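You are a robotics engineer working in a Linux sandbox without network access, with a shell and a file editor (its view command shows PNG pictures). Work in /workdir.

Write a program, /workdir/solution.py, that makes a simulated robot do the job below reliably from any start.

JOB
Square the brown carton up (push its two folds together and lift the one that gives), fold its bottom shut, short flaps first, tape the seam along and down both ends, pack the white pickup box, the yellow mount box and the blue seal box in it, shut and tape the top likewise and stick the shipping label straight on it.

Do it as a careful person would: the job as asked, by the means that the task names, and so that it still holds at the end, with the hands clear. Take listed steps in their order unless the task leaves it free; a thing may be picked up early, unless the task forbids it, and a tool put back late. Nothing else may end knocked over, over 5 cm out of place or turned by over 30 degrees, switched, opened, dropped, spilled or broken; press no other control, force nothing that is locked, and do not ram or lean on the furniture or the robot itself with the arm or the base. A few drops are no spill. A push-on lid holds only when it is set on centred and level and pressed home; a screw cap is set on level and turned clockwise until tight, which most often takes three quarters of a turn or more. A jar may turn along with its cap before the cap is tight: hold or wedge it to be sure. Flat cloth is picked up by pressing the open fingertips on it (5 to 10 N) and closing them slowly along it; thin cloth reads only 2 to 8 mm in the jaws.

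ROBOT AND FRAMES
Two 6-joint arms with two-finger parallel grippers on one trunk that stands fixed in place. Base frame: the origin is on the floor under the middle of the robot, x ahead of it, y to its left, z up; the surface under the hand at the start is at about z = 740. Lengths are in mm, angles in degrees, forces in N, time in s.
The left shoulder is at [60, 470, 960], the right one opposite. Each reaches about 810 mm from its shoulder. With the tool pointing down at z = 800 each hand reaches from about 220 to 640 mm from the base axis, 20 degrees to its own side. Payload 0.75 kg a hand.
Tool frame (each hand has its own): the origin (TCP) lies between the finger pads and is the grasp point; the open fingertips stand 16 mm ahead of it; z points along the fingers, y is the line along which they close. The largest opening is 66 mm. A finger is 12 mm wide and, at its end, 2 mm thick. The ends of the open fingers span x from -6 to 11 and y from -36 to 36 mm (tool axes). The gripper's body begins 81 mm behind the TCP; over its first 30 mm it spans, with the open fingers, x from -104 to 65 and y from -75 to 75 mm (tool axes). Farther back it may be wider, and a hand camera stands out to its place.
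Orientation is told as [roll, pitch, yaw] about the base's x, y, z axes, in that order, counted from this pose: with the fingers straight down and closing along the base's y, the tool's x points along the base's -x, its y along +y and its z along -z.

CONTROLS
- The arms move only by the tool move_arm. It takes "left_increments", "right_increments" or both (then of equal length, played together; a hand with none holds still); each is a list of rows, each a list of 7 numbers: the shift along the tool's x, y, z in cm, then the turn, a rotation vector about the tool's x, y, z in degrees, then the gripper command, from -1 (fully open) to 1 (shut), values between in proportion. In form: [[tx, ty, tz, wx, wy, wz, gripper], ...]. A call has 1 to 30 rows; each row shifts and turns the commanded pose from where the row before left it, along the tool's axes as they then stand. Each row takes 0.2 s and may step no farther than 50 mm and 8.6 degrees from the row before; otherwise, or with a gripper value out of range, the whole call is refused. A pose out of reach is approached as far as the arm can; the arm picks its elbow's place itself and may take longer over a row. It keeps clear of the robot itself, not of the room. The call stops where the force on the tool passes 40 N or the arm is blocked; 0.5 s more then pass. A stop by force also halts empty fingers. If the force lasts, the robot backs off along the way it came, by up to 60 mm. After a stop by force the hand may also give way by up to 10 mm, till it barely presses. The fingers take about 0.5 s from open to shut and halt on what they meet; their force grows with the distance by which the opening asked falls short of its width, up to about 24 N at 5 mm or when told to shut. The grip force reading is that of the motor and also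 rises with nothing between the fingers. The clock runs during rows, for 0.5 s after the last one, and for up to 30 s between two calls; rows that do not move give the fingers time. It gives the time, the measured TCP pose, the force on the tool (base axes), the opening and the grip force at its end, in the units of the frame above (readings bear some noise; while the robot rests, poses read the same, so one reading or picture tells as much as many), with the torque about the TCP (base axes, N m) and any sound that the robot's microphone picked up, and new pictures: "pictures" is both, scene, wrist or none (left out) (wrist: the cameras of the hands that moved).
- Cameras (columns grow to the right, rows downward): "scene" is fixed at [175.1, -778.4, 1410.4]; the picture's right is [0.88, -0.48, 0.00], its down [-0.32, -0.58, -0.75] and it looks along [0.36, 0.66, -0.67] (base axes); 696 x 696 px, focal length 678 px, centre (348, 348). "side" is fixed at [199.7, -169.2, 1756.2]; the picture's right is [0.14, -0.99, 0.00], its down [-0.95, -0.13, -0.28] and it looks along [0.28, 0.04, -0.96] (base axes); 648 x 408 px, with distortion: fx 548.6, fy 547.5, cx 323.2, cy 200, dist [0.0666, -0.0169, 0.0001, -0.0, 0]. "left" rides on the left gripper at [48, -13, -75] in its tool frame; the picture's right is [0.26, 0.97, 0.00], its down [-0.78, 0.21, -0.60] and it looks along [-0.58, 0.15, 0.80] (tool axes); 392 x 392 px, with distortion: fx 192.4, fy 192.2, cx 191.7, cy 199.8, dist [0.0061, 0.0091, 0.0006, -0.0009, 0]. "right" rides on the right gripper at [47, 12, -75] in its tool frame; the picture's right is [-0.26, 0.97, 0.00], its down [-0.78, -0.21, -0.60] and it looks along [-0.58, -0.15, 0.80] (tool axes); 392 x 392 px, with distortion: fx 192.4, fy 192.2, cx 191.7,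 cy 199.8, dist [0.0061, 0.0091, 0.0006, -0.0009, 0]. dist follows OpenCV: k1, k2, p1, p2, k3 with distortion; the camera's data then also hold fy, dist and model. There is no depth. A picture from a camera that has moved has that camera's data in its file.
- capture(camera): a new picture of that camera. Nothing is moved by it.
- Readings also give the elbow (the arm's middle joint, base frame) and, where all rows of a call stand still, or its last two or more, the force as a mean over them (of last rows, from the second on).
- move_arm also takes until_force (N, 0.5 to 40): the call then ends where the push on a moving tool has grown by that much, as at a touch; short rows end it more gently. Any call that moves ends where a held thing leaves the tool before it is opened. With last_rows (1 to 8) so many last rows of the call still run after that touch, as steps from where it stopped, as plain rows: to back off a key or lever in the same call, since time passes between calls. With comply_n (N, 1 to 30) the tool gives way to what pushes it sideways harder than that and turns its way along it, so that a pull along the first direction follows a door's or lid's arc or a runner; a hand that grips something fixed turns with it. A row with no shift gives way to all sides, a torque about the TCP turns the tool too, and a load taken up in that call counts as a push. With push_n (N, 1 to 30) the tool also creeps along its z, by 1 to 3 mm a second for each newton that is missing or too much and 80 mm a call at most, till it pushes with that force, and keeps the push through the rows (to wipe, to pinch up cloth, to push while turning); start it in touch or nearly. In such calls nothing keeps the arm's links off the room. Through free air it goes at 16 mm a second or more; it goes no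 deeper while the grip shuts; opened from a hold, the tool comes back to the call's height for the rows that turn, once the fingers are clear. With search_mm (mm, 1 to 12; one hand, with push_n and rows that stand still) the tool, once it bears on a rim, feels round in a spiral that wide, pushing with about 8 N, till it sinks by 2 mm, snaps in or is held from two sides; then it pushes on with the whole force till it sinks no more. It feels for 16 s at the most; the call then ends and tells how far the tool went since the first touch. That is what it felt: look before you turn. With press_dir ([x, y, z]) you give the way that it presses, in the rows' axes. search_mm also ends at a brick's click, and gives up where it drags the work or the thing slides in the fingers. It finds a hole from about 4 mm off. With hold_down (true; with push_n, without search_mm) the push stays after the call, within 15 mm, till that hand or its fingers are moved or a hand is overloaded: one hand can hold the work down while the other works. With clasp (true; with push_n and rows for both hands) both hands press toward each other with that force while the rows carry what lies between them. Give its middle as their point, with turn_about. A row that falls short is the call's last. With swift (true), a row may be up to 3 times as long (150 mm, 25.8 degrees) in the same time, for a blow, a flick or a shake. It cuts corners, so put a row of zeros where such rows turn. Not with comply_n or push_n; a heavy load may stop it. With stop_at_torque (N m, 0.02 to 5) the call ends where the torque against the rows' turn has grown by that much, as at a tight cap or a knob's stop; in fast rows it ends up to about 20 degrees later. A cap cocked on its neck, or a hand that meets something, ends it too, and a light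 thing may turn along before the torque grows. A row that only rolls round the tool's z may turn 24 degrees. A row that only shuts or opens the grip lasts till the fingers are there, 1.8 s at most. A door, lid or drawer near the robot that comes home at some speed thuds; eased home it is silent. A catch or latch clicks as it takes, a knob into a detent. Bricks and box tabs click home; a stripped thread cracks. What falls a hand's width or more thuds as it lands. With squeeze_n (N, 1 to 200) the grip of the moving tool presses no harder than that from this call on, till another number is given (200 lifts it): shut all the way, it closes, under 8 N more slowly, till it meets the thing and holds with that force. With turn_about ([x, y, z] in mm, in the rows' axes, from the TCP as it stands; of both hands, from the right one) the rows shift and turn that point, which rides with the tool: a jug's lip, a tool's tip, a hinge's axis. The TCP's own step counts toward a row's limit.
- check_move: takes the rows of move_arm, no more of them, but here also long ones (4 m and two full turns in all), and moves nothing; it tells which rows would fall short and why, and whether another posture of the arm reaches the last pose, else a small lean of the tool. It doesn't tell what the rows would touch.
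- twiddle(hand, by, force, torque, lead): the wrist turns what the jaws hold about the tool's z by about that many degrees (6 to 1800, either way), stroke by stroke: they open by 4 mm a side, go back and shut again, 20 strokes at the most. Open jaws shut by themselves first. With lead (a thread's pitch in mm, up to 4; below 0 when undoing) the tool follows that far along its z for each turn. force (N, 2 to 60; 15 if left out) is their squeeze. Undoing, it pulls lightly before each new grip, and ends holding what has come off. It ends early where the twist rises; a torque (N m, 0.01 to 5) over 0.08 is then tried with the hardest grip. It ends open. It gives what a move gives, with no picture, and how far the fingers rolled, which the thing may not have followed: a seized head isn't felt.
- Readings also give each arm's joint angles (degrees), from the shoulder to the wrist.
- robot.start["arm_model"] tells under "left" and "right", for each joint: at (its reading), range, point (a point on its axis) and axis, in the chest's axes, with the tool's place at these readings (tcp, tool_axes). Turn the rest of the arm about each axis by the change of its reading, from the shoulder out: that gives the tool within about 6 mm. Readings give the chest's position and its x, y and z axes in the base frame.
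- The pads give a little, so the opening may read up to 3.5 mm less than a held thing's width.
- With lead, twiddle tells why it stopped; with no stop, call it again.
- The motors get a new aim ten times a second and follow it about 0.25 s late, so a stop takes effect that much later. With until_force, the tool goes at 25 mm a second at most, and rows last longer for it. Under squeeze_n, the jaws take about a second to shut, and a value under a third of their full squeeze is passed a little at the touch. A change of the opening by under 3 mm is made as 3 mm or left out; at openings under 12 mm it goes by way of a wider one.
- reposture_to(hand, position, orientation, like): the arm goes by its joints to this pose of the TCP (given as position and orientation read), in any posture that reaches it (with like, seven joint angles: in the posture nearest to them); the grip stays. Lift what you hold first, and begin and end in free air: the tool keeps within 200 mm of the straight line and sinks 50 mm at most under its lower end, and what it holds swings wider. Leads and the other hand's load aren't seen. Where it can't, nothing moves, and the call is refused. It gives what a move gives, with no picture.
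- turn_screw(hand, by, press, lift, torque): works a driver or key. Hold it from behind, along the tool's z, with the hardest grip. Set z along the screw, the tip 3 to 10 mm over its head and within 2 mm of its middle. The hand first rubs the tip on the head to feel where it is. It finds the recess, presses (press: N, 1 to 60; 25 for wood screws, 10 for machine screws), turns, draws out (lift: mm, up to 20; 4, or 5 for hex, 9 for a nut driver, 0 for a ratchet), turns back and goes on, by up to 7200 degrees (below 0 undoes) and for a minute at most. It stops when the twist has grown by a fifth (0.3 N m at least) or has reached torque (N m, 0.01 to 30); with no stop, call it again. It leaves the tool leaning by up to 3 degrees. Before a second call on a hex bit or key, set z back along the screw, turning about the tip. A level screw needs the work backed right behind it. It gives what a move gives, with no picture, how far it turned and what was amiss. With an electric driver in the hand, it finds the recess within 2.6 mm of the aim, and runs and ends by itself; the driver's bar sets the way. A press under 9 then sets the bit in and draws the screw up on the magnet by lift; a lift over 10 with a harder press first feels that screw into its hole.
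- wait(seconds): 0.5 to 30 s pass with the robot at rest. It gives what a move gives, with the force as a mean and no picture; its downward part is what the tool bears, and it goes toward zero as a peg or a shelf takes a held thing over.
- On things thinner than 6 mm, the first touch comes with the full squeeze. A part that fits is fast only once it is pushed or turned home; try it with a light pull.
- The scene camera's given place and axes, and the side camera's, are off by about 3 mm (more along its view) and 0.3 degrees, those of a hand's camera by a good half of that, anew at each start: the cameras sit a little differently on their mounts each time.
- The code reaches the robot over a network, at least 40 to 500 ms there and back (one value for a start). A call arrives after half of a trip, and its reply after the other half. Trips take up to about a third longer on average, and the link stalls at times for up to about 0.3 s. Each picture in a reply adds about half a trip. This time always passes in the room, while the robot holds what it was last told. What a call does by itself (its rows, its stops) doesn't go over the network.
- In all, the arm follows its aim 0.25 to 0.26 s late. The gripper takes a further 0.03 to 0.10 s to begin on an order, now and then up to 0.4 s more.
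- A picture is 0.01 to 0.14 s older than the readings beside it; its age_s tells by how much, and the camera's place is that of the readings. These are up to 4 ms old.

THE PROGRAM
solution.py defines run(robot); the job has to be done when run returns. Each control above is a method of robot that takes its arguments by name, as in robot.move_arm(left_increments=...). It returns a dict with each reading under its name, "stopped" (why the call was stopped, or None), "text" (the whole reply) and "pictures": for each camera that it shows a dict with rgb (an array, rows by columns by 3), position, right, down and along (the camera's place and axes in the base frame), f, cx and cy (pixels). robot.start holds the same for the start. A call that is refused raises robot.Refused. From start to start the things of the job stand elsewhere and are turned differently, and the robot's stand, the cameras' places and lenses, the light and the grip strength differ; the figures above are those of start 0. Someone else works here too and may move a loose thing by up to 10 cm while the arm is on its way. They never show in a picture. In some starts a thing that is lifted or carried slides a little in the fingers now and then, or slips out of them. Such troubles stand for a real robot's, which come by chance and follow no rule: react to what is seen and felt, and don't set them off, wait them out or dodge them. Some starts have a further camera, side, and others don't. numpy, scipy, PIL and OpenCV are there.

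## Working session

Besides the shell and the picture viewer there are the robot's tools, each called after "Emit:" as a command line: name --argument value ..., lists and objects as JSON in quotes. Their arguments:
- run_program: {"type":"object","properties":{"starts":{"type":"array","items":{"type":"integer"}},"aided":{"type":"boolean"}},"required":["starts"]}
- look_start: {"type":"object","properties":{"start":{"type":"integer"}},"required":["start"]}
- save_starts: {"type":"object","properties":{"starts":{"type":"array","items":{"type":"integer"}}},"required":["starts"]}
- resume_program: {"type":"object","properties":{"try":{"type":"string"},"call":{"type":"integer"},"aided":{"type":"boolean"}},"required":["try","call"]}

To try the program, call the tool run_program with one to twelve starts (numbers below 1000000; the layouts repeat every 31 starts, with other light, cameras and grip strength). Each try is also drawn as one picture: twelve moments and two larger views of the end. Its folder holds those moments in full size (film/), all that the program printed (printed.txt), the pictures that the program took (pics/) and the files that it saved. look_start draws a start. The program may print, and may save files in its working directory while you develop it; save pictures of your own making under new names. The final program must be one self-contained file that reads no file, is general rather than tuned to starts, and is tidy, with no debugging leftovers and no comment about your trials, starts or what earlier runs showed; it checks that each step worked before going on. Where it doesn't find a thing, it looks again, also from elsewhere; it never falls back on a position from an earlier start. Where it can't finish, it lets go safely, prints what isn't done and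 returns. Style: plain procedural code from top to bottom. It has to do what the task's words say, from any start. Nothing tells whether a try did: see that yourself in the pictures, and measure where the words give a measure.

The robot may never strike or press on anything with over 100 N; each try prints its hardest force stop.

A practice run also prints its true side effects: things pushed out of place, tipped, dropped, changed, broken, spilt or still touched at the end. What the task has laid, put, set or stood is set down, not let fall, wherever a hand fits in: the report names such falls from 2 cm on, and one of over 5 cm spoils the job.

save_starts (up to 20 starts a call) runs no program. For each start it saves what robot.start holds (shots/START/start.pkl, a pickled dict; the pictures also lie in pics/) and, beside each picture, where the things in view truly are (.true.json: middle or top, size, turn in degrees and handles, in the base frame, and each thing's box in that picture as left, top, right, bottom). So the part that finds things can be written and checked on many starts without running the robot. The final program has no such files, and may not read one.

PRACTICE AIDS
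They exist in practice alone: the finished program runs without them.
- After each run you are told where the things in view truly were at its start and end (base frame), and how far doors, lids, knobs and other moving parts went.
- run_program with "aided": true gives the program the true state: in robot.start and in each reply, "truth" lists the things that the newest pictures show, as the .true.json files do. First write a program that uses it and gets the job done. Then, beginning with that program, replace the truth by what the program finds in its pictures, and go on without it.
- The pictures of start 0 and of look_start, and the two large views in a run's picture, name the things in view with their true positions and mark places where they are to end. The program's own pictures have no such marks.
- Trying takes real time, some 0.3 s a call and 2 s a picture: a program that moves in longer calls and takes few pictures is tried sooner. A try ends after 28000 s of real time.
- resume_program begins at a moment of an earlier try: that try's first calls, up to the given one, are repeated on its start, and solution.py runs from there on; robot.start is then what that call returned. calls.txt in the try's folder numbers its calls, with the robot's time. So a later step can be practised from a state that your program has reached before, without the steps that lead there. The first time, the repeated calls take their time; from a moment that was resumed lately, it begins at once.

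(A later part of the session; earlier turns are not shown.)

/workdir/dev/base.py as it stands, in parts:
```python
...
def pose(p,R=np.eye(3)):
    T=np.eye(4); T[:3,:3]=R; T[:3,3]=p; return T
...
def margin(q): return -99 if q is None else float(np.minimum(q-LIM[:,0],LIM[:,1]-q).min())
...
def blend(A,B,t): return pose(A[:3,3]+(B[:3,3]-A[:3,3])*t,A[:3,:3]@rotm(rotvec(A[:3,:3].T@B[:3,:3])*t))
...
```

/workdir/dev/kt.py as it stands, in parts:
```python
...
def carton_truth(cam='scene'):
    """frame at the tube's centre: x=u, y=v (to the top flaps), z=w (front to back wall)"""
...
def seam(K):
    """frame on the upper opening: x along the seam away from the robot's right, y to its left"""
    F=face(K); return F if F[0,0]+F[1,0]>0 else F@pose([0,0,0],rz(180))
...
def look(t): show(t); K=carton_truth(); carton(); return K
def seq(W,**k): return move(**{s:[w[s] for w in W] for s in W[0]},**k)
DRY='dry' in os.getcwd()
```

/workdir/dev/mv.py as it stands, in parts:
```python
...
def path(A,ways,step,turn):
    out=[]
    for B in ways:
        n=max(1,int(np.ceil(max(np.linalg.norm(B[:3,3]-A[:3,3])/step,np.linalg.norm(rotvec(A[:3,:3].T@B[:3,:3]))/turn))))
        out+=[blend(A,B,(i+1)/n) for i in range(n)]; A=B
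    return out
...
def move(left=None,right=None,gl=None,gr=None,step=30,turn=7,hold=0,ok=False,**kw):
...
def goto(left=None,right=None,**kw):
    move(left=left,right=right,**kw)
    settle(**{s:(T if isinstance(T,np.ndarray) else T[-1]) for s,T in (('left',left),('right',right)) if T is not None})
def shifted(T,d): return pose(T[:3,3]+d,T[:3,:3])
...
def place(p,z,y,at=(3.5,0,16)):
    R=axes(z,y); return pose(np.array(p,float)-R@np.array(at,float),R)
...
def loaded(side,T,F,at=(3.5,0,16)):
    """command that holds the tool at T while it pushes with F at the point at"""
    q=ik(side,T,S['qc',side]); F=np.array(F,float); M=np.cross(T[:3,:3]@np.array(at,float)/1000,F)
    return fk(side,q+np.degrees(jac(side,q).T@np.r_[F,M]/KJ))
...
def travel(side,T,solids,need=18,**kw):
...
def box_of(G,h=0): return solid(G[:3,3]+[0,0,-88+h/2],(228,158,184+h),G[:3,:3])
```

```bash
cd /workdir/dev; cat kt.py gun.py tp.py; cat ../solution.py
```

```text
from gun import *
Z=np.array([0,0,1.])
def carton_truth(cam='scene'):
    """frame at the tube's centre: x=u, y=v (to the top flaps), z=w (front to back wall)"""
    snap(cam); t=S['truth']; th=np.radians(next((t['brown carton %s wall'%n]['now'] for n in ('left','right') if 'brown carton %s wall'%n in t),S.get('theta',85))); S['theta']=np.degrees(th)
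    e=np.array([np.cos(th),0,np.sin(th)]); n=np.array([-e[2],0,e[0]]); X=np.array([1.,0,0]); Y=np.array([0,1.,0])
    mid={'front':-75*e-1.75*Z,'back':75*e+1.75*Z,'left':-110*X+1.75*n,'right':110*X-1.75*n}; A=[];B=[]
    for k,m in mid.items():
        w=t.get('brown carton' if k=='front' else f'brown carton {k} wall')
        if w: A.append(m); B.append(w['centre'])
        for end,s in (('bottom',-1),('top',1)):
            w=t.get(f'brown carton {k} {end} flap')
            if w: A.append(m+s*Y*(47 if k in('left','right') else 50.5)); B.append(w['pivot'])
    A=np.array(A);B=np.array(B,float)+BIAS; R,res=Rot.align_vectors(B-B.mean(0),A-A.mean(0)); R=R.as_matrix()
    K=pose(B.mean(0)-R@A.mean(0),R); print('K',K[:3,3],'u',R[:,0].round(2).tolist(),'v',R[:,1].round(2).tolist(),'res %.1f'%(res/len(A)**.5),'theta %.1f'%S['theta']); return K
def level(K):
    """frame at the carton's centre with x along it (to the robot's right) and z up"""
    u=K[:3,0]*(1 if K[1,0]<0 else -1); return pose(K[:3,3],rz(np.degrees(np.arctan2(u[1],u[0]))))
def clasp_pose(side,F,phi,out,cone=35,up=0):
    """open fingertips on an end wall; F: x along the carton; phi: where the hand stands round that axis (0 = above)"""
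    s=SG[side]; r=rx(phi)@Z; z=-s*np.cos(np.radians(cone))*np.array([1.,0,0])-np.sin(np.radians(cone))*r
    y=np.cross(r,[1.,0,0])*-s
    return F@place([s*(113.5+out),0,up],z,y,at=(-2.5,0,16))
def tip_over(K,sign,h1,to=None,yaw=None,N=10,look=False):
    F=level(K); a=-45*sign
    def P(F,phi,out,N=0): return {s:loaded(s,clasp_pose(s,F,phi,out),-SG[s]*N*F[:3,0],at=(-2.5,0,16)) for s in SIDES}
    jmove(**{s:shifted(T,[0,0,90]) for s,T in P(F,a,45).items()},gl=-1,gr=-1); goto(**P(F,a,22)); show('near')
    move(**P(F,a,0),step=8); move(**P(F,a,0,N),step=5); show('clasp'); carton_truth()
    G=pose(F[:3,3] if to is None else [*to,0],F[:3,:3] if yaw is None else rz(yaw)); G[2,3]=740+h1
    top=740+175
    ways=[P(pose([*F[:2,3],z],F[:3,:3]),a,0,N) for z in np.linspace(F[2,3],top,4)[1:]]
    for t in np.linspace(0,1,16)[1:]:
        M=blend(F,G,t); M[2,3]=top; ways.append(P(M,a+90*sign*t,0,N))
    for i in range(0,18,3 if look else 18):
        move(**{s:[w[s] for w in ways[i:i+(3 if look else 18)]] for s in SIDES},step=15,turn=8); show('turned'); carton_truth()
    move(**P(G,-a,0,N),step=8); show('down'); carton_truth()
    move(**P(G,-a,25),step=6); move(**{s:shifted(T,[0,0,100]) for s,T in P(G,-a,50).items()}); return carton_truth()
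PAD=(3.5,0,10)
def flap_pinch(side,K,tilt,back=0,end=-1,deep=18,theta=None,w=-15):
    """pads on the middle of a short flap; tilt: 90 = tool along the tube"""
    th=np.radians(theta or S['theta']); e=np.array([np.cos(th),0,np.sin(th)]); n=np.array([e[2],0,-e[0]]); t=np.radians(tilt)
    z=-end*np.array([0,1.,0])*np.sin(t)-e*np.cos(t); p=np.array([SG[side]*111.75,end*(122-deep),0])-z*back+e*w
    return K@place(p,z,-n*-end,at=PAD)
HALF={'front':50.5,'back':50.5,'left':47.,'right':47.}
def walls(theta):
    c,s=np.cos(np.radians(theta)),np.sin(np.radians(theta)); d=150*np.array([c,0,s]); a=-(d+[220,0,0])/2; b=a+[220,0,0]
    return {'front':(pose(a),220),'right':(pose(b,ry(-theta)),150),'back':(pose(b+d,ry(180)),220),'left':(pose(a+d,ry(180-theta)),150)}
def carton_solids(K,theta=90,flaps={},skip=()):
    out=[]
    for n,(F,L) in walls(theta).items():
        if n not in skip: out.append((inv(K@F@pose([L/2,0,-1.75])),np.array([L/2,HALF[n],1.75])))
        for end,s in (('B',-1),('T',1)):
            if n+end not in skip: out.append((inv(K@F@pose([0,s*HALF[n],0],rx(s*flaps.get(n+end,0)))@pose([L/2,s*37.5,-1.75])),np.array([L/2-3,37.5,1.75])))
    return out
def face(K):
    """frame on the upper opening at the long flaps' hinges: x along the seam to the robot's right, z up"""
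    F=level(K); F[2,3]+=50.5; return F
def short_tip(side,F,a,r=55,tilt=None,off=0):
    s=SG[side]; t=np.radians(40-15*min(a,90)/90 if tilt is None else tilt); a=np.radians(a)
    p=np.array([s*110,0,-3.5])+r*np.array([-s*np.sin(a),0,np.cos(a)])+(4.5+off)*np.array([s*np.cos(a),0,np.sin(a)])
    return F@place(p,[-s*np.sin(t),0,-np.cos(t)],[-1,0,0])
def long_point(sy,x,a,r=58,off=0):
    a=np.radians(a); return np.array([x,sy*75,0])+r*np.array([0,-sy*np.sin(a),np.cos(a)])+(4.5+off)*np.array([0,sy*np.cos(a),np.sin(a)])
def upper(side,T,opening,skip=14):
    P=np.vstack([BODY,fingers(opening)]); return apply(T,P[P[:,2]<16-skip])
def arm_pts(side,q):
    T,p,a=chain(side,q); return np.linspace(p[2],p[3],10)
def orient(side,tips,solids,opening=0,pref=None,at=(3.5,0,16),tilts=range(0,75,10),skip=14,others=None,cap=12):
    """one orientation for all tip places; solids: one list per place"""
    best=[]
    for tilt in tilts:
        for az in (range(0,360,20) if tilt else [0]):
            for roll in range(0,360,30):
                R=rz(az)@ry(-tilt)@DOWN@rz(roll); Ts=[pose(p-R@at,R) for p in tips]; qs=[]
                for T in Ts:
                    q=ik(side,T,qs[-1] if qs else None); qs.append(q)
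                    if margin(q)<8 or abs(q[4])<12: break
                else:
                    c=min(gap(upper(side,T,opening,skip),[*s,PLATFORM]) for T,s in zip(Ts,solids))
                    best.append((min(c,cap)+min(min(map(margin,qs)),30)/10+(pref(R) if pref else 0),c,tilt,az,roll,R))
    best.sort(key=lambda b:-b[0]); print(side,'orient',np.round(best[0][:5],1)); return best[0][5]
def hands_gap(A,B,oa=0,ob=0):
    from scipy.spatial import cKDTree
    return cKDTree(apply(A,np.vstack([BODY,fingers(oa)]))).query(apply(B,np.vstack([BODY,fingers(ob)])))[0].min()
def straddle(a,rho,yi,o,r=50,tilt=45,off=0,yaw=0,s=1,sy=1):
    """in the face frame: inner fingertip on the short flap at end s, outer finger outside the long flap on side sy"""
    t=np.radians(tilt); a=np.radians(a); R=rz(yaw*s*sy)@axes([-s*np.sin(t),0,-np.cos(t)],[0,-s,0])@rz(-rho*s*sy)
    p=np.array([s*110,sy*yi,-3.5])+r*np.array([-s*np.sin(a),0,np.cos(a)])+(4.5+off)*np.array([s*np.cos(a),0,np.sin(a)])
    return pose(p-R@[7,s*sy*(o/2+1),16],R)
def seam(K):
    """frame on the upper opening: x along the seam away from the robot's right, y to its left"""
    F=face(K); return F if F[0,0]+F[1,0]>0 else F@pose([0,0,0],rz(180))
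def fork(G,x,y,z,rel=55,tilt=45): return G@tip('right',(x,y,z),tilt,rel,0,at=(9.5,0,16))
def look(t): show(t); K=carton_truth(); carton(); return K
def seq(W,**k): return move(**{s:[w[s] for w in W] for s in W[0]},**k)
DRY='dry' in os.getcwd()
from mv import *
ROLLER=np.array([141.5,-50.5,0.])
def gun_in_tool(say=True):
    snap('scene'); t=S['truth']['red tape gun']; I=inv(S['T','left'])
    c=apply(I,np.array(t['centre'])+BIAS); h=apply(I,np.array(t['handles'][0])+BIAS); d=c-h
    a=np.degrees(np.arctan2(d[2],d[0])); b=np.degrees(np.arctan2(-d[1],np.hypot(d[0],d[2])))-np.degrees(np.arctan2(18,93))
    S['pv']=a
    if say: print('gun pitch %.1f inplane %.1f'%(a,b),'handle',h)
    R=ry(-a)@np.diag([1.,-1,-1])@rz(b)
    S['gun']=pose(h-R@[-93,-18,0],R); return S['gun']
def gun_pose(p,az,lean):
    """gun frame with roller centre at p, travelling toward az, handle leading by lean"""
    R=rz(az)@np.column_stack([[0,0,-1.],[-1.,0,0],[0,1.,0]])@rz(lean)
    return pose(np.array(p,float)-R@ROLLER,R)
def held(p,az,lean): return gun_pose(p,az,lean)@inv(S['gun'])
def roller(): return apply(S['T','left']@S['gun'],ROLLER)
class Run:
    """rolls the gun over the carton with the roller's lag fed back"""
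    def __init__(s,G,dry): s.G=G; s.az=np.degrees(np.arctan2(G[1,0],G[0,0])); s.lag=np.array([0,0,14.]); s.dry=dry
    def H(s,p,lean,F=(0,0,0)): return loaded('left',held(apply(s.G,np.array(p,float)+s.lag),s.az,lean),s.G[:3,:3]@np.array(F,float),at=apply(S['gun'],ROLLER))
    def at(s): return apply(inv(s.G),roller())
    def go(s,ways,free=(1,1,1),tag='',gain=.8,**k):
        r=move(left=[s.H(*w) for w in ways],**{'step':8,'turn':4,**k})
        if s.dry: return
        if tag: gun_in_tool(False)
        e=np.array(ways[-1][0],float)-s.at(); s.lag+=gain*e*np.array(free)
        Gn=inv(s.G)@S['T','left']@S['gun']; lean=np.degrees(np.arctan2(-Gn[0,0],-Gn[2,0])); cant=np.degrees(np.arcsin(Gn[2,2])); yaw=np.degrees(np.arctan2(-Gn[0,2],Gn[1,2]))
        print(tag,'roller',s.at(),'lean %.0f cant %.0f yaw %.0f'%(lean,cant,yaw),'lag',s.lag,'F',s.G[:3,:3].T@S['F','left'],'t=%.1f'%S['clock'],'pv %.1f'%S['pv'],'q5 %.0f'%S['q','left'][4],r.get('heard',''))
from kt import *
GRIP=pose([0,0,0],ry(-40)@np.diag([1.,-1,-1]))@pose([48,20,5])
def true_roller(G):
    keep=S['gun']; gun_in_tool(False); p=apply(inv(G),roller()); S['gun']=keep; return p
def tape(G):
    az=np.degrees(np.arctan2(G[1,0],G[0,0])); lag=np.array([0,0,16.]); heard=[]
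    def H(p,lean,F): return loaded('left',held(apply(G,np.array(p,float)+lag),az,lean),G[:3,:3]@np.array(F,float),at=apply(S['gun'],ROLLER))
    def roll(p,lean,F=(0,0,0),free=(1,1,1),until=None,tag='',step=10,tries=4):
        for k in range(tries):
            r=move(left=H(p,lean,F),step=step,turn=4); at=np.array(p,float) if DRY else apply(inv(G),roller()); heard.append(r.get('heard',''))
            lag[:]+=.8*np.clip(p-at,-15,15)*free
            if not DRY: print(tag,at,'true',true_roller(G),'pv %.1f'%S['pv'],'lag',lag,'t=%.1f'%S['clock'],heard[-1])
            if DRY or until is None or until(at): return at
        print('NOT REACHED',tag); raise Halt()
    S['gun']=pose([0,0,0],ry(7))@GRIP
    travel('left',H((-50,185,-30),0,(0,0,0)),[box_of(G)])
    roll((-50,175,-45),0,until=lambda p:abs(p[2]+45)<5,tag='aside')
    roll((-50,107,-45),0,until=lambda p:p[1]<109,tag='reset',step=6); snap('left')
    roll((-110,125,-45),0,tag='back'); roll((-160,115,-40),0,tag='round'); snap('left')
    roll((-160,0,-30),0,tag='over',step=15)
    roll((-140,0,-52),0,until=lambda p:abs(p[1])<3 and abs(p[2]+52)<5,tag='beside',step=15,tries=5)
    x0=roll((-125.5,0,-52),0,(5,0,0),(0,1,1),tag='touch')[0]
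    roll((x0,0,-30),0,(5,0,0),(0,1,1),tag='wall')
    roll((x0,0,-8),0,(5,0,0),(0,1,1),until=lambda p:p[2]>-14,tag='wall')
    roll((x0,0,16),0,(1.5,0,0),(0,1,1),until=lambda p:p[2]>12 or p[0]>x0+12,tag='edge',step=6)
    roll((x0+24,0,18),0,(0,0,0),(1,1,0),until=lambda p:p[0]>x0+18,tag='onto',step=6); lag[2]=8
    z0=roll((x0+30,0,15.5),0,(1,0,-12),(1,1,0),until=lambda p:p[0]>x0+22,tag='press')[2]
    move(right=shifted(S['cmd','right'],[0,0,50])); move(right=shifted(S['cmd','right'],G[:3,:3]@[-90,-110,30]))
    for x,lean in ((90,20),(150,40),(205,55)): roll((x0+x,0,z0),lean,(2,0,-12),(.5,.5,0),tag='top')
    move(right=fork(G,-50,-10,50,20,40)); goto(right=fork(G,-50,-10,20,20,40)); move(right=loaded('right',fork(G,-50,-10,3.5,20,40),[0,0,-18]),step=8)
    x1=x0+251
    roll((x1-18,0,z0),65,(2,0,-8),(1,1,0),until=lambda p:p[0]>x1-26,tag='top')
    roll((x1+3,0,z0-8),65,(1,0,0),(1,1,1),until=lambda p:p[0]>x1-3 and p[2]<z0-4,tag='edge',step=6); lag[0]=0
    roll((x1,0,z0-25),65,(-2,0,0),(0,1,1),until=lambda p:p[2]<z0-18,tag='down',step=6)
    roll((x1,0,z0-45),65,(-5,0,0),(0,1,1),tag='wall')
    roll((x1,0,z0-67),65,(-5,0,0),(0,1,1),until=lambda p:p[2]<z0-62,tag='wall'); snap('scene')
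    roll((x1,0,z0-67),35,(-5,0,0),(0,1,1),tag='cut'); snap('scene')
    roll((x1+35,0,z0-67),35,tag='off'); roll((x1+60,0,z0+30),35,tag='up',step=20)
    move(right=shifted(S['cmd','right'],[0,0,70]))
import sys; sys.path.insert(0,'/workdir/dev')
from tp import *
S['resume']='050'
@guard
def run(robot):
    G=seam(carton_truth()) if not DRY else pose([380,-2,916.8],rz(45))
    def gun():
        if not DRY: gun_in_tool()
    Gn=pose(np.array([549.,230,769])+BIAS,rz(-78)); T=Gn@inv(GRIP)
    move(left=shifted(S['cmd','left'],[0,80,40]),gl=-1); travel('left',shifted(T,[0,0,90]),[box_of(G)]); goto(left=shifted(T,[0,0,40])); goto(left=T,step=12)
    move(gl=1,hold=3); move(left=shifted(T,[0,0,60]),step=10); S['gun']=GRIP
    move(left=shifted(T,[-60,0,300]),step=20); gun(); snap('left')
    tape(G)
    travel('left',shifted(T,[0,0,110]),[box_of(G)]); goto(left=shifted(T,[0,0,60])); move(left=T,step=8); show('down'); gun(); move(gl=-1,hold=3); move(left=shifted(T,[0,0,120])); look('end')
```

```bash
cd /workdir; cat runs/059_start10/log.txt | cut -c1-200; ls runs/059_start10 runs/059_start10/pics | tail -30; tail -5 runs/059_start10/calls.txt; cat dev/vis.py dev/cal3.py dev/dry.py dev/mont.py
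```

```text
K [379.1  -2.3 866. ] u [-0.71, -0.71, -0.0] v [0.0, -0.0, -1.0] res 0.4 theta 87.5
gun pitch 40.3 inplane -1.5 handle [-31.5  -7.6 -37.4]
aside [-44.8 177.9 -31.3] true [-38.6 135.2 -23.8] pv 46.7 lag [-4.2 -2.3  5.1] t=259.5 
aside [-47.9 174.8 -41.9] true [-40.4 131.9 -34.2] pv 46.9 lag [-5.9 -2.1  2.6] t=260.6 
reset [-51.4 111.7 -49.8] true [-44.6 106.4 -44. ] pv 34.6 lag [-4.8 -5.9  6.4] t=263.7 
reset [-51.5 109.4 -47.9] true [-42.9 105.3 -41.7] pv 34.2 lag [-3.6 -7.8  8.7] t=264.6 
reset [-51.5 108.1 -46.1] true [-43.9 104.8 -40. ] pv 33.9 lag [-2.4 -8.7  9.5] t=265.4 
back [-104.2  121.   -43.4] true [-96.3 119.6 -37.4] pv 33.8 lag [-7.1 -5.5  8.3] t=267.6 
round [-159.1  113.5  -39.9] true [-150.8  113.6  -34.4] pv 33.5 lag [-7.8 -4.3  8.2] t=269.4 
over [-162.7    0.6  -31.5] true [-155.3    0.6  -26.4] pv 33.7 lag [-5.7 -4.8  9.4] t=271.8 
beside [-139.8    2.6  -69.5] true [-134.5    3.4  -64. ] pv 33.2 lag [-5.8 -6.8 21.4] t=273.0 
beside [-141.2    1.3  -59.6] true [-133.2    2.1  -54.3] pv 33.2 lag [-4.8 -7.9 27.4] t=273.9 
beside [-140.7    0.1  -53. ] true [-133.5    2.4  -47.6] pv 32.8 lag [-4.2 -7.9 28.2] t=274.7 
touch [-125.3   -2.5  -48.8] true [-125.8   -3.4  -45.3] pv 33.6 lag [-4.2 -5.9 25.6] t=276.4 rip
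wall [-123.2   -0.3  -34.2] true [-125.1    0.5  -31.2] pv 33.1 lag [-4.2 -5.6 29. ] t=277.4 rip
wall [-123.2   -2.5   -5.3] true [-124.4   -2.2   -2.3] pv 33.6 lag [-4.2 -3.6 26.9] t=278.7 rip
edge [-112.1   -3.5   24.5] true [-109.1   -6.6   28.3] pv 34.5 lag [-4.2 -0.8 20.1] t=280.5 rip
onto [-102.8    2.5   13.6] true [-101.7    0.9   16.7] pv 34.0 lag [-3.  -2.8 20.1] t=281.8 
press [-101.8    2.1   10. ] true [-95.2  -1.1  14.6] pv 34.3 lag [ 2.3 -4.5  8. ] t=283.4 
top [-21.5  -6.2  10.5] true [-15.8  -5.   14.8] pv 32.3 lag [-3.2 -2.   8. ] t=289.6 rip, rip
top [37.4 -0.3  3. ] true [33.5  2.  13.5] pv 31.6 lag [-8.3 -1.9  8. ] t=292.9 rip, rip
top [84.4  5.1 -5.9] true [76.3  6.  11.6] pv 31.8 lag [-10.1  -3.9   8. ] t=295.5 rip
top [110.7   1.8  -8.6] true [103.7   4.1  13.2] pv 31.2 lag [-12.5  -5.4   8. ] t=302.9 rip
edge [124.   -3.6  -3.8] true [132.2  -2.1  -5.8] pv 31.5 lag [-8.7 -2.5 12.7] t=304.4 
down [119.9  -1.3 -10.4] true [128.    2.3 -12.4] pv 31.0 lag [ 0.  -1.5  9. ] t=305.6 
wall [119.7  -0.9 -29. ] true [128.1   1.7 -32.8] pv 31.4 lag [ 0.  -0.8  4.2] t=306.9 rip
wall [119.6  -0.4 -55.7] true [128.3   2.3 -59. ] pv 31.4 lag [ 0.  -0.4  3.2] t=308.1 
cut [123.1  -0.5 -64.2] true [136.7   3.9 -65.1] pv 31.0 lag [0.  0.  8.9] t=310.9 
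off [162.2   3.5 -56.3] true [176.    5.2 -57.1] pv 31.6 lag [-1.2 -2.8  8.4] t=312.8 
up [188.1   0.6  39.1] true [202.9   2.2  37.9] pv 31.6 lag [-3.  -3.3  9.1] t=314.5 snap
down t=326.2 l p=[517. 275. 766.] e=[ 0.  1. -2.] F=[-8.  3.  3.] o=21.8 r p=[343. -56. 970.] e=[1. 1. 9.] F=[ 2.  3. -4.] o=65.9
gun pitch 41.5 inplane -1.8 handle [-28.8  -7.4 -34.8]
end t=329.4 l p=[517. 274. 874.] e=[ 1.  2. 10.] F=[ 4. -1. -6.] o=65.9 r p=[343. -56. 971.] e=[1. 1. 8.] F=[ 2.  2. -3.] o=65.9
K [379.3 -12.1 866.2] u [-0.71, -0.7, -0.0] v [0.0, 0.0, -1.0] res 0.5 theta 87.4
 carton [329.0, 41.0, 866.0] -135.0 90 bB=90.3 fB=90.3 lB=90.0 rB=90.0 bT=1.0 lT=1.3 lW=87.4 rW=87.4 back [433.0, -72.0, 866.0]
254_scene.json
254_scene.png
256_scene.json
256_scene.png
258_scene.json
258_scene.png
265_scene.json
265_scene.png
267_scene.json
267_scene.png
269_scene.json
269_scene.png
271_scene.json
271_scene.png
273_scene.json
273_scene.png
274_scene.json
274_scene.png
276_scene.json
276_scene.png
277_scene.json
277_scene.png
279_scene.json
279_scene.png
281_scene.json
281_scene.png
288_scene.json
288_scene.png
291_scene.json
291_scene.png
242 326.2 s move_arm
243 326.3 s capture
244 327.9 s move_arm
245 329.4 s move_arm
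246 329.4 s capture
from base import *
from scipy.optimize import least_squares
from scipy.ndimage import map_coordinates, gaussian_filter
TABLE=740.0
CARD=3.5; LONG=220.; SHORT=150.; HALF={'front':50.5,'back':50.5,'left':47.,'right':47.}; FLAP=75.
CUBE=np.array([[i,j,k] for i in (0,1) for j in (0,1) for k in (0,1)],float)
EDGES=[(a,b) for a in range(8) for b in range(a) if np.abs(CUBE[a]-CUBE[b]).sum()==1]
def apply(T,P): return np.asarray(P,float)@T[:3,:3].T+T[:3,3]
def block(lo,hi,T=np.eye(4)):
    lo=np.array(lo,float); return apply(T,lo+CUBE*(np.array(hi,float)-lo))
def wall_frames(angle):
    """carton frame: origin on the hinge of the left fold, x along the front wall, y to the top flaps, z into the carton"""
    c,s=np.cos(np.radians(angle)),np.sin(np.radians(angle))
    a=np.array([0,0,0.]); b=np.array([LONG,0,0]); d=SHORT*np.array([c,0,s])
    return {'front':(pose(a),LONG),'right':(pose(b,ry(-angle)),SHORT),'back':(pose(b+d,ry(180)),LONG),'left':(pose(d,ry(180-angle)),SHORT)}
def carton_blocks(angle,flaps=None):
    out={}
    for name,(F,n) in wall_frames(angle).items():
        h=HALF[name]; out[name]=block([0,-h,-CARD],[n,h,0],F)
        for end,s in (('bottom',-1),('top',1)):
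            a=(flaps or {}).get((name,end),0)
            out[name,end]=block([3,0,-CARD],[n-3,s*FLAP,0],F@pose([0,s*h,0],rx(s*a)))
    return out
def finger_mask(cam,opening,T):
    m=np.zeros(cam['rgb'].shape[:2],np.uint8); o=opening/2; c=dict(cam); c.pop('dist',None)
    for s in (-1,1):
        P=[[x,s*(o+y),z] for z,xs,ys in ((17,(-7,11),(-1,4)),(-20,(-21,20),(-1,20)),(-50,(-34,31),(-1,28)),(-62,(-30,30),(-1,28))) for x in xs for y in ys]
        P=apply(T,P); P=P[(P-cam['position'])@cam['along']>6]
        cv2.fillConvexPoly(m,cv2.convexHull(np.clip(project(c,P),-3000,3000).astype(np.int32)),1)
    return cv2.dilate(m,np.ones((9,9),np.uint8))>0
def brownness(rgb):
    f=gaussian_filter(rgb.astype(np.float32),(0.6,0.6,0)); return (f[...,0]-f[...,2])/(f.sum(2)+150)/0.12
def outline(cam,blocks,gap=5.0):
    """points on the edges of the blocks that lie on their common silhouette, with the outward normals in the picture"""
    h,w=cam['rgb'].shape[:2]; m=np.zeros((h*2,w*2),np.uint8); P=[];D=[];K=[]
    for k,B in enumerate(blocks):
        if ((B-cam['position'])@cam['along']).min()<15: continue
        pts=[]
        for a,b in EDGES:
            n=np.linalg.norm(B[a]-B[b]); t=(np.arange(int(n/gap))+0.5)/max(1,int(n/gap)); p=B[a]+t[:,None]*(B[b]-B[a])
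            if n>2*gap: P.append(p); D.append(np.tile((B[b]-B[a])/n,(len(p),1))); K+=[k]*len(p)
        c=dict(cam); c.pop('dist',None)
        cv2.fillConvexPoly(m,cv2.convexHull(np.round(np.clip((project(c,B)*2-0.5)*8,-1e5,1e5)).astype(np.int32)),1,shift=3)
    if not P: return np.zeros((0,3)),np.zeros((0,2)),np.zeros(0,int)
    P=np.vstack(P);D=np.vstack(D);K=np.array(K)
    px=project(c,P); d=project(c,P+D)-px; d/=np.linalg.norm(d,axis=1)[:,None]+1e-9; n=np.c_[d[:,1],-d[:,0]]
    at=lambda q:map_coordinates(m,[q[:,1]*2-0.5,q[:,0]*2-0.5],order=0,mode='constant',cval=1)
    a,b=at(px+0.8*n)|at(px+4*n),at(px-0.8*n)|at(px-4*n); keep=a!=b
    return P[keep],(n*np.where(a>b,-1,1)[:,None])[keep],K[keep]
def find_edges(cam,score,P,n,reach,blind=None,least=0.2):
    px=project(cam,P); s=np.arange(-reach-1.5,reach+1.51,0.5); Q=px[:,None]+s[None,:,None]*n[:,None]
    v=map_coordinates(score,[Q[...,1]-0.5,Q[...,0]-0.5],order=1,mode='nearest'); g=gaussian_filter(-np.gradient(v,axis=1)*2,(0,1))
    peak=np.zeros(g.shape,bool); peak[:,2:-2]=(g[:,2:-2]>=g[:,1:-3])&(g[:,2:-2]>g[:,3:-1])
    k=np.clip((g*peak*(1-0.3*np.abs(s)/reach)).argmax(1),1,len(s)-2); i=np.arange(len(k))
    a,b,c=g[i,k-1],g[i,k],g[i,k+1]; e=px+(s[k]+0.25*(a-c)/np.minimum(a-2*b+c,-1e-6))[:,None]*n; h,w=score.shape
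    ok=peak[i,k]&(b>least)&(e>3).all(1)&(e<[w-3,h-3]).all(1)
    if blind is not None: j=np.clip(e,0,[w-1,h-1]).astype(int); ok&=~blind[j[:,1],j[:,0]]
    return e,ok
def carried(cam,D):
    c=dict(cam); c['position']=apply(D,cam['position'])
    for k in ('right','down','along'): c[k]=D[:3,:3]@cam[k]
    return c
from vis import *
np.set_printoptions(precision=2,suppress=True,linewidth=170)
def grav(side,q):
    T,p,a=chain(side,q)
    ms=[(0.8,(p[1]+p[2])/2,1),(0.35,p[2]*0.6+p[3]*0.4,2),(0.4,p[2]*0.2+p[3]*0.8,3),(0.2,p[3]+T[:3,2]*40,4),(0.7,T[:3,3]+T[:3,:3]@[-15,0,-90],5)]
    return np.array([sum(np.cross((c-p[i])/1000,[0,0,-9.81*m])@a[i] for m,c,k in ms if k>=i) for i in range(6)])
def views(run):
    V=[]
    for l in pickle.load(open(f'/workdir/runs/{run}/log.pkl','rb')):
        if 'pic' not in l: continue
        s=l['side']; T=read_pose(l['r'],s); q=ik(s,T,q6(l['r'],s))
        V.append(dict(side=s,cam=l['pic'],T=T,q=q,g=grav(s,q),e=ik(s,l['cmd'][s],q)-q,score=brownness(l['pic']['rgb']),blind=finger_mask(l['pic'],l['r'][s+'_opening'],T)))
    return V
def true_cam(v,x,mode):
    k=0 if v['side']=='left' else 1
    dq=x[k*6:k*6+6].copy()
    if 'c' in mode: dq+=x[27:33]*(v['g']-[0,7.5,4,0,0.3,0])
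    if 'p' in mode: dq+=x[33:39]*np.tanh(v['g']/0.03)*[0,0,0,1,1,1]
    if 'f' in mode: dq+=x[39:45]*np.tanh(v['e']/0.1)
    T=fk(v['side'],v['q']+dq)
    if 'm' in mode: m=x[15+k*6:21+k*6]; T=T@pose([48,0,-75])@pose(m[:3],rotm(m[3:]))@pose([-48,0,75])
    return carried(v['cam'],T@inv(v['T']))
def solve(V,c0,mode,x=None,reaches=(22,12,6,3,2.5),fix=False):
    blocks=list(carton_blocks(2).values())
    if x is None: x=np.zeros(45)
    C=lambda x:pose([c0[0]+x[12],c0[1]+x[13],TABLE+CARD],rz(c0[2]+x[14]))
    sd=np.r_[[4]*12,[0.3,0.3,0.1] if fix else [20,20,5],[1.5,1.5,1.5,.15,.15,.15]*2,[1]*18]
    for reach in reaches:
        obs=[]
        for v in V:
            cam=carried(true_cam(v,x,mode),inv(C(x))); P,n,_=outline(cam,blocks); e,ok=find_edges(cam,v['score'],P,n,reach,v['blind'])
            obs.append((v,P[ok],n[ok],e[ok]))
        f=lambda x:np.concatenate([((project(true_cam(v,x,mode),apply(C(x),P))-e)*n).sum(1) for v,P,n,e in obs]+[x/sd*2])
        sol=least_squares(f,x,loss='soft_l1',f_scale=0.6,max_nfev=12); x=sol.x
    return x,np.median(np.abs(sol.fun)),np.percentile(np.abs(sol.fun),90),obs,C(x)
if __name__=='__main__':
  for run in ['004_start5','004_start36']:
    V=views(run); x=None
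    for mode in ['','m','mcpf']:
        x,r,r9,obs,C=solve(V,(460,35,-90),mode,x,(22,12,6,3,2.5) if x is None else (3,2.5))
        print(run,mode,'res %.2f %.2f'%(r,r9),x[:6],x[6:12],'carton',x[12:15])
        if mode=='mcpf': print('  mount',x[15:27],'\n  c',x[27:33],'p',x[33:39],'f',x[39:45])
# dry run of solution.py against an ideal arm: dry.py START | dry.py RUNPREFIX CALL
import sys,os,glob,importlib.util
sys.path.insert(0,'/workdir/dev')
from col import *
class Mock:
    class Refused(Exception): pass
    def __init__(s,st):
        s.start=st; s.T={k:read_pose(st,k) for k in SIDES}; s.q={k:q6(st,k) for k in SIDES}; s.o={k:st[k+'_opening'] for k in SIDES}; s.t=0
    def rep(s):
        r={'stopped':None,'clock':s.t,'text':'','pictures':s.start.get('pictures',{}),'truth':s.start.get('truth')}
        for k in SIDES:
            q=s.q[k]; r.update({k+'_position':list(s.T[k][:3,3]),k+'_orientation':list(to_rpy(s.T[k][:3,:3])),k+'_joint angles':[q[0],q[1],0,*q[2:]],k+'_force':[0,0,0],k+'_mean force':[0,0,0],k+'_torque':[0,0,0],k+'_opening':s.o[k],k+'_gripper_force':0})
        return r
    def move_arm(s,**kw):
        import mv; worst=[999,999,999]
        for i in range(max(len(kw.get(k+'_increments') or []) for k in SIDES)):
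          for k in SIDES:
            for row in (kw.get(k+'_increments') or [])[i:i+1]:
                assert np.linalg.norm(row[:3])<=5.001 and (np.linalg.norm(row[3:6])<=8.6 or np.hypot(row[3],row[4])<1e-6),row
                s.T[k]=s.T[k]@pose(np.array(row[:3])*10,rotm(row[3:6])); s.q[k]=ik(k,s.T[k],s.q[k]); s.o[k]=33*(1-row[6])
                worst[0]=min(worst[0],clear(s.T[k],s.o[k],[PLATFORM]))
          q={k:s.q[k]+mv.OFF[k] for k in SIDES}; T={k:fk(k,q[k]) for k in SIDES}
          worst[1]=min(worst[1],arms_gap(T['left'],T['right'],s.o['left'],s.o['right'],q['left'],q['right'],mv.S.get('gun')))
          if mv.S.get('gun') is not None and mv.S.get('solids'): worst[2]=min(worst[2],gap(apply(T['left']@mv.S['gun'],GUNPTS),mv.S['solids']))
        if worst[0]<2 or worst[1]<22 or worst[2]<8:
            import traceback; print('line',[f.lineno for f in traceback.extract_stack() if f.filename.endswith('solution.py')],'platform %.0f arms %.0f gun %.0f'%tuple(worst))
        s.t+=0.8+0.2*max(len(kw.get(k+'_increments') or []) for k in SIDES); return s.rep()
    def capture(s,camera): return {'pictures':{camera:None},'truth':s.start.get('truth')}
    def wait(s,seconds): return s.rep()
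if len(sys.argv)==2:
    st=pickle.load(open(f'/workdir/shots/{sys.argv[1]}/start.pkl','rb')); st['truth']=[t for f in glob.glob(f'/workdir/shots/{sys.argv[1]}/pics/*.true.json') for t in json.load(open(f))['things']]
else:
    L=pickle.load(open(sorted(glob.glob(f'/workdir/runs/{sys.argv[1]}*'))[-1]+'/log.pkl','rb')); c=float(sys.argv[2]); st=dict(L[-1]['r'] if c<0 else [l for l in L if l['r']['clock']<=c+0.05][-1]['r']); st['truth']=st.get('truth') or json.load(open(sorted(glob.glob(f'/workdir/runs/{sys.argv[1]}*/pics/*scene.true.json')+glob.glob('/workdir/shots/10/pics/*scene.true.json'))[0]))['things']
os.makedirs('/tmp/dry',exist_ok=True); os.chdir('/tmp/dry'); open('log.txt','w')
sp=importlib.util.spec_from_file_location('sol','/workdir/solution.py'); m=importlib.util.module_from_spec(sp); sp.loader.exec_module(m)
R=Mock(st); m.run(R); t=open('log.txt').read()
print('DRY',t[t.find('ERROR'):][-500:] if 'ERROR' in t else 'ok %.0f s'%R.t)
import sys,glob,os
from PIL import Image, ImageDraw
# usage: mont.py run cols size pattern... ; writes /tmp/a.png
run=sys.argv[1]; cols=int(sys.argv[2]); W=int(sys.argv[3])
if run=='last': run=sorted(glob.glob('/workdir/runs/*'))[-1]
else: run=sorted(glob.glob(f'/workdir/runs/{run}*'))[-1]
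crop=None; fs=[]
for p in sys.argv[4:]:
    if p.startswith('crop='): crop=tuple(map(int,p[5:].split(','))) if p[5:] else None; continue
    fs+=[(f,crop) for f in sorted(glob.glob(f'{run}/{p}.png' if '/' in p else f'{run}/pics/{p}.png')) if not os.path.basename(f).startswith('000') or p.startswith('000')]
ims=[]
for f,c in fs:
    im=Image.open(f).convert('RGB')
    if c: im=im.crop(c)
    im=im.resize((W,int(W*im.height/im.width)),Image.LANCZOS); ImageDraw.Draw(im).text((3,3),os.path.basename(f)[:-4],fill=(255,255,0)); ims.append(im)
H=max(i.height for i in ims); rows=(len(ims)+cols-1)//cols
M=Image.new('RGB',(W*cols,H*rows))
for k,im in enumerate(ims): M.paste(im,(k%cols*W,k//cols*H))
M.save('/tmp/a.png'); print(run,len(ims),M.size)
```

```bash
cd /workdir; cat >> dev/kt.py <<'E'
def clasp(C,c,out=0,N=0,up=0,flip=False):
    """open fingertips on both end walls; C: wall centre, x to the left hand; c: the tools lean by c toward C's -z"""
    W={}
    for s in SIDES:
        e=-SG[s]; t=np.radians(c); z=np.array([-e*np.cos(t),0,-np.sin(t)]); at=(3.5-6*np.clip(c/15,-1,1)*(-1 if flip else 1),0,16)
        T=C@place([e*(113.5+out),0,up],z,[0,-e*(-1 if flip else 1),0],at=at)
        W[s]=loaded(s,T,-e*N*C[:3,0],at=at) if N else T
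    return W
E
cat > /tmp/t.py <<'E'
import sys; sys.path.insert(0,'/workdir/dev')
from kt import *
for x in (370,420):
  for flip in (False,True):
    for sg in (1,-1):
        out=[]; q={s:None for s in SIDES}; m={s:99 for s in SIDES}; q5=99
        for t in np.linspace(0,1,25):
            C=pose([x,0,866+(794-866)*t+90*np.sin(np.pi*t)**.5],rz(90)@rx(sg*180*t)); c0,c1=(40,-40) if not flip else (25,-25)
            W=clasp(C,c0+(c1-c0)*t,flip=flip)
            for s in SIDES:
                q[s]=ik(s,W[s],q[s]); m[s]=min(m[s],margin(q[s])); q5=min(q5,abs(q[s][4]))
            if t in (0,.5,1): out.append(q['left'].round())
        print=__builtins__.print; print(x,flip,sg,m,round(q5),*out)
E
cd /tmp; python t.py
```

```text
370 False 1 {'left': 38.31113044957821, 'right': 38.31113044957821} 41 [  31.   20.  117.   77.   42. -120.] [ 24.  31. 122. 112.  79. -65.] [ 31.  32. 118.  91.  41.  42.]
370 False -1 {'left': -143.45449202019392, 'right': -143.45449202019404} 39 [  31.   20.  117.   77.   42. -120.] [  25.   30.  123.  112.   79. -246.] [  31.   32.  118.   91.   41. -318.]
370 True 1 {'left': -29.469061329507014, 'right': -29.46906132950693} 55 [ 27.  26. 121.  98.  55.  36.] [ 25.  30. 123. 112.  79. 114.] [ 27.  38. 119. 105.  57. 204.]
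370 True -1 {'left': 19.469061329506985, 'right': 19.469061329506985} 54 [ 27.  26. 121.  98.  55.  36.] [ 24.  31. 122. 112.  79. -65.] [  27.   38.  119.  105.   57. -156.]
420 False 1 {'left': 33.69408913970274, 'right': 33.69408913970276} 43 [  28.   26.  106.   71.   46. -114.] [ 21.  36. 111. 108.  78. -58.] [ 27.  36. 107.  81.  44.  50.]
420 False -1 {'left': -134.6772221659961, 'right': -134.6772221659961} 42 [  28.   26.  106.   71.   46. -114.] [  22.   35.  112.  108.   79. -239.] [  27.   36.  107.   81.   44. -310.]
420 True 1 {'left': -37.90114935788344, 'right': -37.901149357883384} 56 [ 24.  31. 110.  92.  56.  43.] [ 22.  35. 112. 108.  79. 121.] [ 24.  42. 108.  98.  57. 213.]
420 True -1 {'left': 27.90114935788344, 'right': 27.901149357883412} 56 [ 24.  31. 110.  92.  56.  43.] [ 21.  36. 111. 108.  78. -58.] [  24.   42.  108.   98.   57. -147.]
```

```bash
cd /workdir; cat > solution.py <<'E'
import sys; sys.path.insert(0,'/workdir/dev')
from tp import *
S['resume']='059'
@guard
def run(robot):
    G=seam(carton_truth()) if not DRY else pose([379,-12,916.8],rz(45))
    C=G@pose([0,0,-50.5]); N=9
    def lk(t):
        if not DRY: look(t)
    W=clasp(C,45,30)
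    for s in SIDES: travel(s,shifted(W[s],[0,0,80]),[box_of(G)])
    goto(**W); goto(**clasp(C,45,10)); move(**clasp(C,45,0),step=6); move(**clasp(C,45,0,N),step=6); lk('clasp')
    C1=shifted(C,[0,0,35]); move(**clasp(C1,45,0,N),step=8); lk('lift')
    C2=pose([390,0,930],rz(90)); seq([clasp(blend(C1,C2,t),45,0,N) for t in np.linspace(0,1,10)[1:]],step=15); lk('az90')
    for a in range(0,180,45):
        seq([clasp(C2@pose([0,0,0],rx(b)),45-b/2,0,N) for b in np.linspace(a,a+45,9)[1:]],step=15,turn=8); lk('roll %d'%(a+45))
    C3=C2@pose([0,0,0],rx(180)); C3[2,3]=820; move(**clasp(C3,-45,0,N),step=15); lk('low')
    C3[2,3]=794; move(**clasp(C3,-45,0,N),step=6); lk('down')
    move(**clasp(C3,-45,0),step=6); move(**clasp(C3,-45,30),step=8); move(**{s:shifted(T,[0,0,120]) for s,T in clasp(C3,-45,60).items()}); lk('end')
E
python dev/dry.py 059 -1
```

```text
DRY ERROR [('run', 11), ('travel', 191), ('room', 183)] TypeError("unsupported operand type(s) for -: 'NoneType' and 'NoneType'")
```

```bash
cd /workdir; python - <<'E'
s=open('dev/kt.py').read()
s=s.replace("def clasp(C,c,out=0,N=0,up=0,flip=False):","def clasp(C,c,out=0,N=0,up=0,flip=False,skew=0):")
s=s.replace("        T=C@place([e*(113.5+out),0,up],z,","        p=np.array([e*(113.5+out),e*34*np.sign(skew),0])\n        T=C@pose(p,rz(skew))@pose(-p)@place([e*(113.5+out),0,up],z,")
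open('dev/kt.py','w').write(s)
s=open('solution.py').read()
a=s.index("    W=clasp(C,45,30)"); b=s.index("    for a in range(0,180,45)")
s=s[:a]+'''    k=90-np.degrees(np.arctan2(C[1,0],C[0,0]))
    W=clasp(C,45,30,skew=k)
    for s in SIDES: travel(s,shifted(W[s],[0,0,80]),[box_of(G)])
    goto(**W); goto(**clasp(C,45,10,skew=k)); move(**clasp(C,45,0,skew=k),step=6); move(**clasp(C,45,0,3,skew=k),step=6); lk('touch')
    C1=pose([390,0,866],rz(90)); seq([clasp(blend(C,C1,t),45,0,3,skew=k*(1-t)) for t in np.linspace(0,1,10)[1:]],step=10); lk('az90')
    move(**clasp(C1,45,0,N),step=6); lk('clasp')
    C2=pose([390,0,930],rz(90)); move(**clasp(C2,45,0,N),step=10); lk('lift')
'''+s[b:]
open('solution.py','w').write(s)
E
python dev/dry.py 059 -1
```

```text
DRY ok 46 s
```

Emit:
resume_program --try "059_start10" --call 246 --aided true

```text
start 10: the program ran to its end; ended at 366 s after 28 calls; force stops 1, the hardest at 40 N; side effects: pack carton back bottom is still touched; picture: runs/060_start10/film.png
truly, at the start (base frame, mm): white pickup box middle [309.0, -508.0, 757.0], turned -71.0 degrees; brown carton inside top [344.0, -109.0, 818.0], turned -87.0 degrees; yellow mount box middle [366.0, 218.0, 760.0], turned 34.0 degrees; blue seal box middle [341.0, 96.0, 755.0], turned -35.0 degrees; shipping label middle [568.0, -398.0, 815.0], turned -95.0 degrees; brown carton left bottom flap middle [302.0, -76.0, 748.0], turned to 0.0 degrees (shut 90.0, open 0.0); brown carton left wall middle [387.0, -72.0, 748.0], turned to 2.0 degrees (shut 90.0, open 0.0); brown carton front bottom flap middle [300.0, -111.0, 742.0], turned to 0.0 degrees (shut 90.0, open 0.0); brown carton left top flap middle [471.0, -67.0, 748.0], turned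 to 0.0 degrees (shut 90.0, open 0.0); brown carton front top flap middle [477.0, -102.0, 742.0], turned to 0.0 degrees (shut 90.0, open 0.0); brown carton back wall middle [396.0, -256.0, 751.0], turned to 178.0 degrees (shut 90.0, open 0.0); brown carton back bottom flap middle [307.0, -261.0, 751.0], turned to 0.0 degrees (shut 90.0, open 0.0); brown carton back top flap middle [484.0, -252.0, 751.0], turned to 0.0 degrees (shut 90.0, open 0.0); label feeder middle [594.0, -400.0, 777.0], turned -95.0 degrees; red tape gun middle [549.0, 230.0, 769.0], turned -78.0 degrees
truly, at the end (base frame, mm): brown carton middle [267.0, -2.0, 866.0], turned -88.0 degrees; white pickup box middle [309.0, -508.0, 757.0], turned -71.0 degrees; brown carton inside top [345.0, 0.0, 909.0], turned -88.0 degrees; yellow mount box middle [366.0, 218.0, 760.0], turned 34.0 degrees; blue seal box middle [297.0, 326.0, 755.0], turned -35.0 degrees; shipping label middle [568.0, -398.0, 815.0], turned -95.0 degrees; brown carton right bottom flap middle [349.0, -77.0, 911.0], turned to 90.0 degrees (shut 90.0, open 0.0); brown carton right wall middle [348.0, -115.0, 865.0], turned to 87.4 degrees (shut 90.0, open 0.0); brown carton left bottom flap middle [341.0, 71.0, 912.0], turned to 90.0 degrees (shut 90.0, open 0.0); brown carton left wall middle [341.0, 109.0, 865.0], turned to 87.4 degrees (shut 90.0, open 0.0); brown carton back bottom flap middle [384.0, -5.0, 914.0], turned to 90.3 degrees (shut 90.0, open 0.0); brown carton back wall middle [421.0, -4.0, 863.0], turned to 92.6 degrees (shut 90.0, open 0.0); brown carton front bottom flap middle [307.0, -1.0, 916.0], turned to 90.3 degrees (shut 90.0, open 0.0); brown carton right top flap middle [346.0, -114.0, 780.0],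 turned to 1.5 degrees (shut 90.0, open 0.0); brown carton left top flap middle [339.0, 109.0, 780.0], turned to -0.6 degrees (shut 90.0, open 0.0); brown carton back top flap middle [408.0, -4.0, 776.0], turned to 17.2 degrees (shut 90.0, open 0.0)
truly, parts that move: brown carton left bottom flap turns from 90 (shut) to 0 (open) degrees: 0 at the start, 0 to 90 on the way, 90 at the end; brown carton left wall turns from 90 (shut) to 0 (open) degrees: 2 at the start, 2 to 87.5 on the way, 87.4 at the end; brown carton front bottom flap turns from 90 (shut) to 0 (open) degrees: 0 at the start, 0 to 90.3 on the way, 90.3 at the end; brown carton left top flap turns from 90 (shut) to 0 (open) degrees: 0 at the start, -0.6 to 1.3 on the way, -0.6 at the end; brown carton front top flap turns from 90 (shut) to 0 (open) degrees: 0 at the start, 0 to 0 on the way, 0 at the end; brown carton back wall turns from 90 (shut) to 0 (open) degrees: 178 at the start, 92.5 to 178 on the way, 92.6 at the end; brown carton back bottom flap turns from 90 (shut) to 0 (open) degrees: 0 at the start, 0 to 90.3 on the way, 90.3 at the end; brown carton back top flap turns from 90 (shut) to 0 (open) degrees: 0 at the start, -18.9 to 17.4 on the way, 17.2 at the end
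```

```bash
cd /workdir; cat runs/060_start10/log.txt | cut -c1-220; python dev/mont.py last 4 400 '*scene'
```

```text
K [379.2 -12.6 866.2] u [-0.71, -0.7, -0.0] v [0.0, 0.0, -1.0] res 0.6 theta 87.4
touch t=347.1 l p=[469. 104. 872.] e=[-9. -9.  4.] F=[ 6.  1. -2.] o=65.8 r p=[ 289. -132.  877.] e=[3. 2. 1.] F=[-7. -7.  3.] o=65.8
K [379.3 -12.5 866.6] u [-0.71, -0.71, -0.0] v [-0.0, 0.0, -1.0] res 0.6 theta 87.4
 carton [329.0, 41.0, 867.0] -135.0 90 bB=90.3 fB=90.3 lB=90.0 rB=90.0 bT=1.1 lT=1.3 lW=87.4 rW=87.4 back [433.0, -73.0, 866.0]
az90 t=351.4 l p=[391. 124. 871.] e=[-5. -3.  5.] F=[ 8. -2. -5.] o=65.9 r p=[ 389. -128.  877.] e=[-3.  7.  0.] F=[-10.  -9.   2.] o=65.9
K [371.3  -1.1 866.2] u [0.02, -1.0, 0.0] v [0.0, -0.0, -1.0] res 0.5 theta 87.4
 carton [296.0, -3.0, 866.0] -89.0 90 bB=90.3 fB=90.3 lB=90.0 rB=90.0 bT=0.7 lW=87.4 rW=87.4 back [450.0, -6.0, 866.0]
clasp t=352.6 l p=[391. 125. 870.] e=[-14. -14.   9.] F=[ 6.  4. -6.] o=65.9 r p=[ 389. -128.  876.] e=[-12.  17.   3.] F=[ -6. -13.   1.] o=65.9
K [371.3  -0.6 866.2] u [0.03, -1.0, 0.0] v [0.0, -0.0, -1.0] res 0.5 theta 87.4
 carton [297.0, -3.0, 866.0] -88.0 90 bB=90.3 fB=90.3 lB=90.0 rB=90.0 bT=0.7 lW=87.4 rW=87.4 back [450.0, -5.0, 866.0]
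lift t=354.7 l p=[378. 115. 934.] e=[-2. -5.  9.] F=[ 1.  1. -6.] o=65.9 r p=[ 379. -116.  933.] e=[-3.  5. 10.] F=[-0. -1. -7.] o=65.9
K [367.1   2.3 866.2] u [0.03, -1.0, 0.0] v [0.0, -0.0, -1.0] res 0.5 theta 87.4
 carton [292.0, 0.0, 866.0] -88.0 90 bB=90.3 fB=90.3 lB=90.0 rB=90.0 bT=0.5 lW=87.4 rW=87.4 back [446.0, -2.0, 866.0]
roll 45 t=356.9 l p=[389. 114. 951.] e=[ -9.   1. -15.] F=[ 3.  0. 10.] o=65.2 r p=[ 389. -115.  952.] e=[ -9.   1. -16.] F=[ 4. -1. 12.] o=65.0
K [365.    2.4 866.2] u [0.03, -1.0, 0.0] v [0.0, -0.0, -1.0] res 0.5 theta 87.4
 carton [290.0, 0.0, 866.0] -88.0 90 bB=90.3 fB=90.3 lB=90.0 rB=90.0 bT=-0.7 lW=87.4 rW=87.4 back [444.0, -2.0, 866.0]
roll 90 t=359.2 l p=[392. 118. 949.] e=[-12.  -2. -18.] F=[ 7.  0. 10.] o=64.1 r p=[ 392. -121.  949.] e=[-13.   5. -19.] F=[ 6. -4. 12.] o=63.7
K [342.2   1.7 863. ] u [0.03, -1.0, -0.0] v [0.0, 0.0, -1.0] res 0.5 theta 87.4
 carton [267.0, -1.0, 863.0] -88.0 90 bB=90.3 fB=90.3 lB=90.0 rB=90.0 bT=-17.7 lW=87.4 rW=87.4 back [421.0, -3.0, 863.0]
roll 135 t=361.5 l p=[388. 118. 943.] e=[-11.  -1. -13.] F=[ 6. -3.  4.] o=65.0 r p=[ 391. -120.  944.] e=[-13.   2. -14.] F=[9. 4. 5.] o=64.5
K [319.    1.6 862.7] u [0.04, -1.0, 0.0] v [0.0, -0.0, -1.0] res 0.6 theta 87.4
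 carton [244.0, -1.0, 863.0] -88.0 90 bB=90.3 fB=90.3 lB=90.0 rB=90.0 bT=-18.8 lW=87.4 rW=87.4 back [398.0, -2.0, 863.0]
roll 180 t=363.7 l p=[375. 115. 940.] e=[ 1. -0. -2.] F=[-7.  5.  0.] o=65.9 r p=[ 374. -116.  938.] e=[3. 1. 0.] F=[-9. -5.  1.] o=65.9
K [309.4   1.4 866.1] u [0.03, -1.0, 0.0] v [0.0, -0.0, -1.0] res 0.4 theta 87.4
 carton [235.0, -1.0, 866.0] -88.0 90 bB=90.3 fB=90.3 lB=90.0 rB=90.0 bT=-5.5 lW=87.4 rW=87.4 back [388.0, -3.0, 866.0]
STOP stopped in row 7 (right hand): the force on the tool passed its limit at 40 N (the readings are from after the
halt t=365.6 l p=[411. 120. 924.] e=[0. 0. 0.] F=[1. 1. 1.] o=65.9 r p=[392. -99. 927.] e=[0. 0. 0.] F=[1. 0. 1.] o=65.9
/workdir/runs/060_start10 11 (1600, 1200)
```

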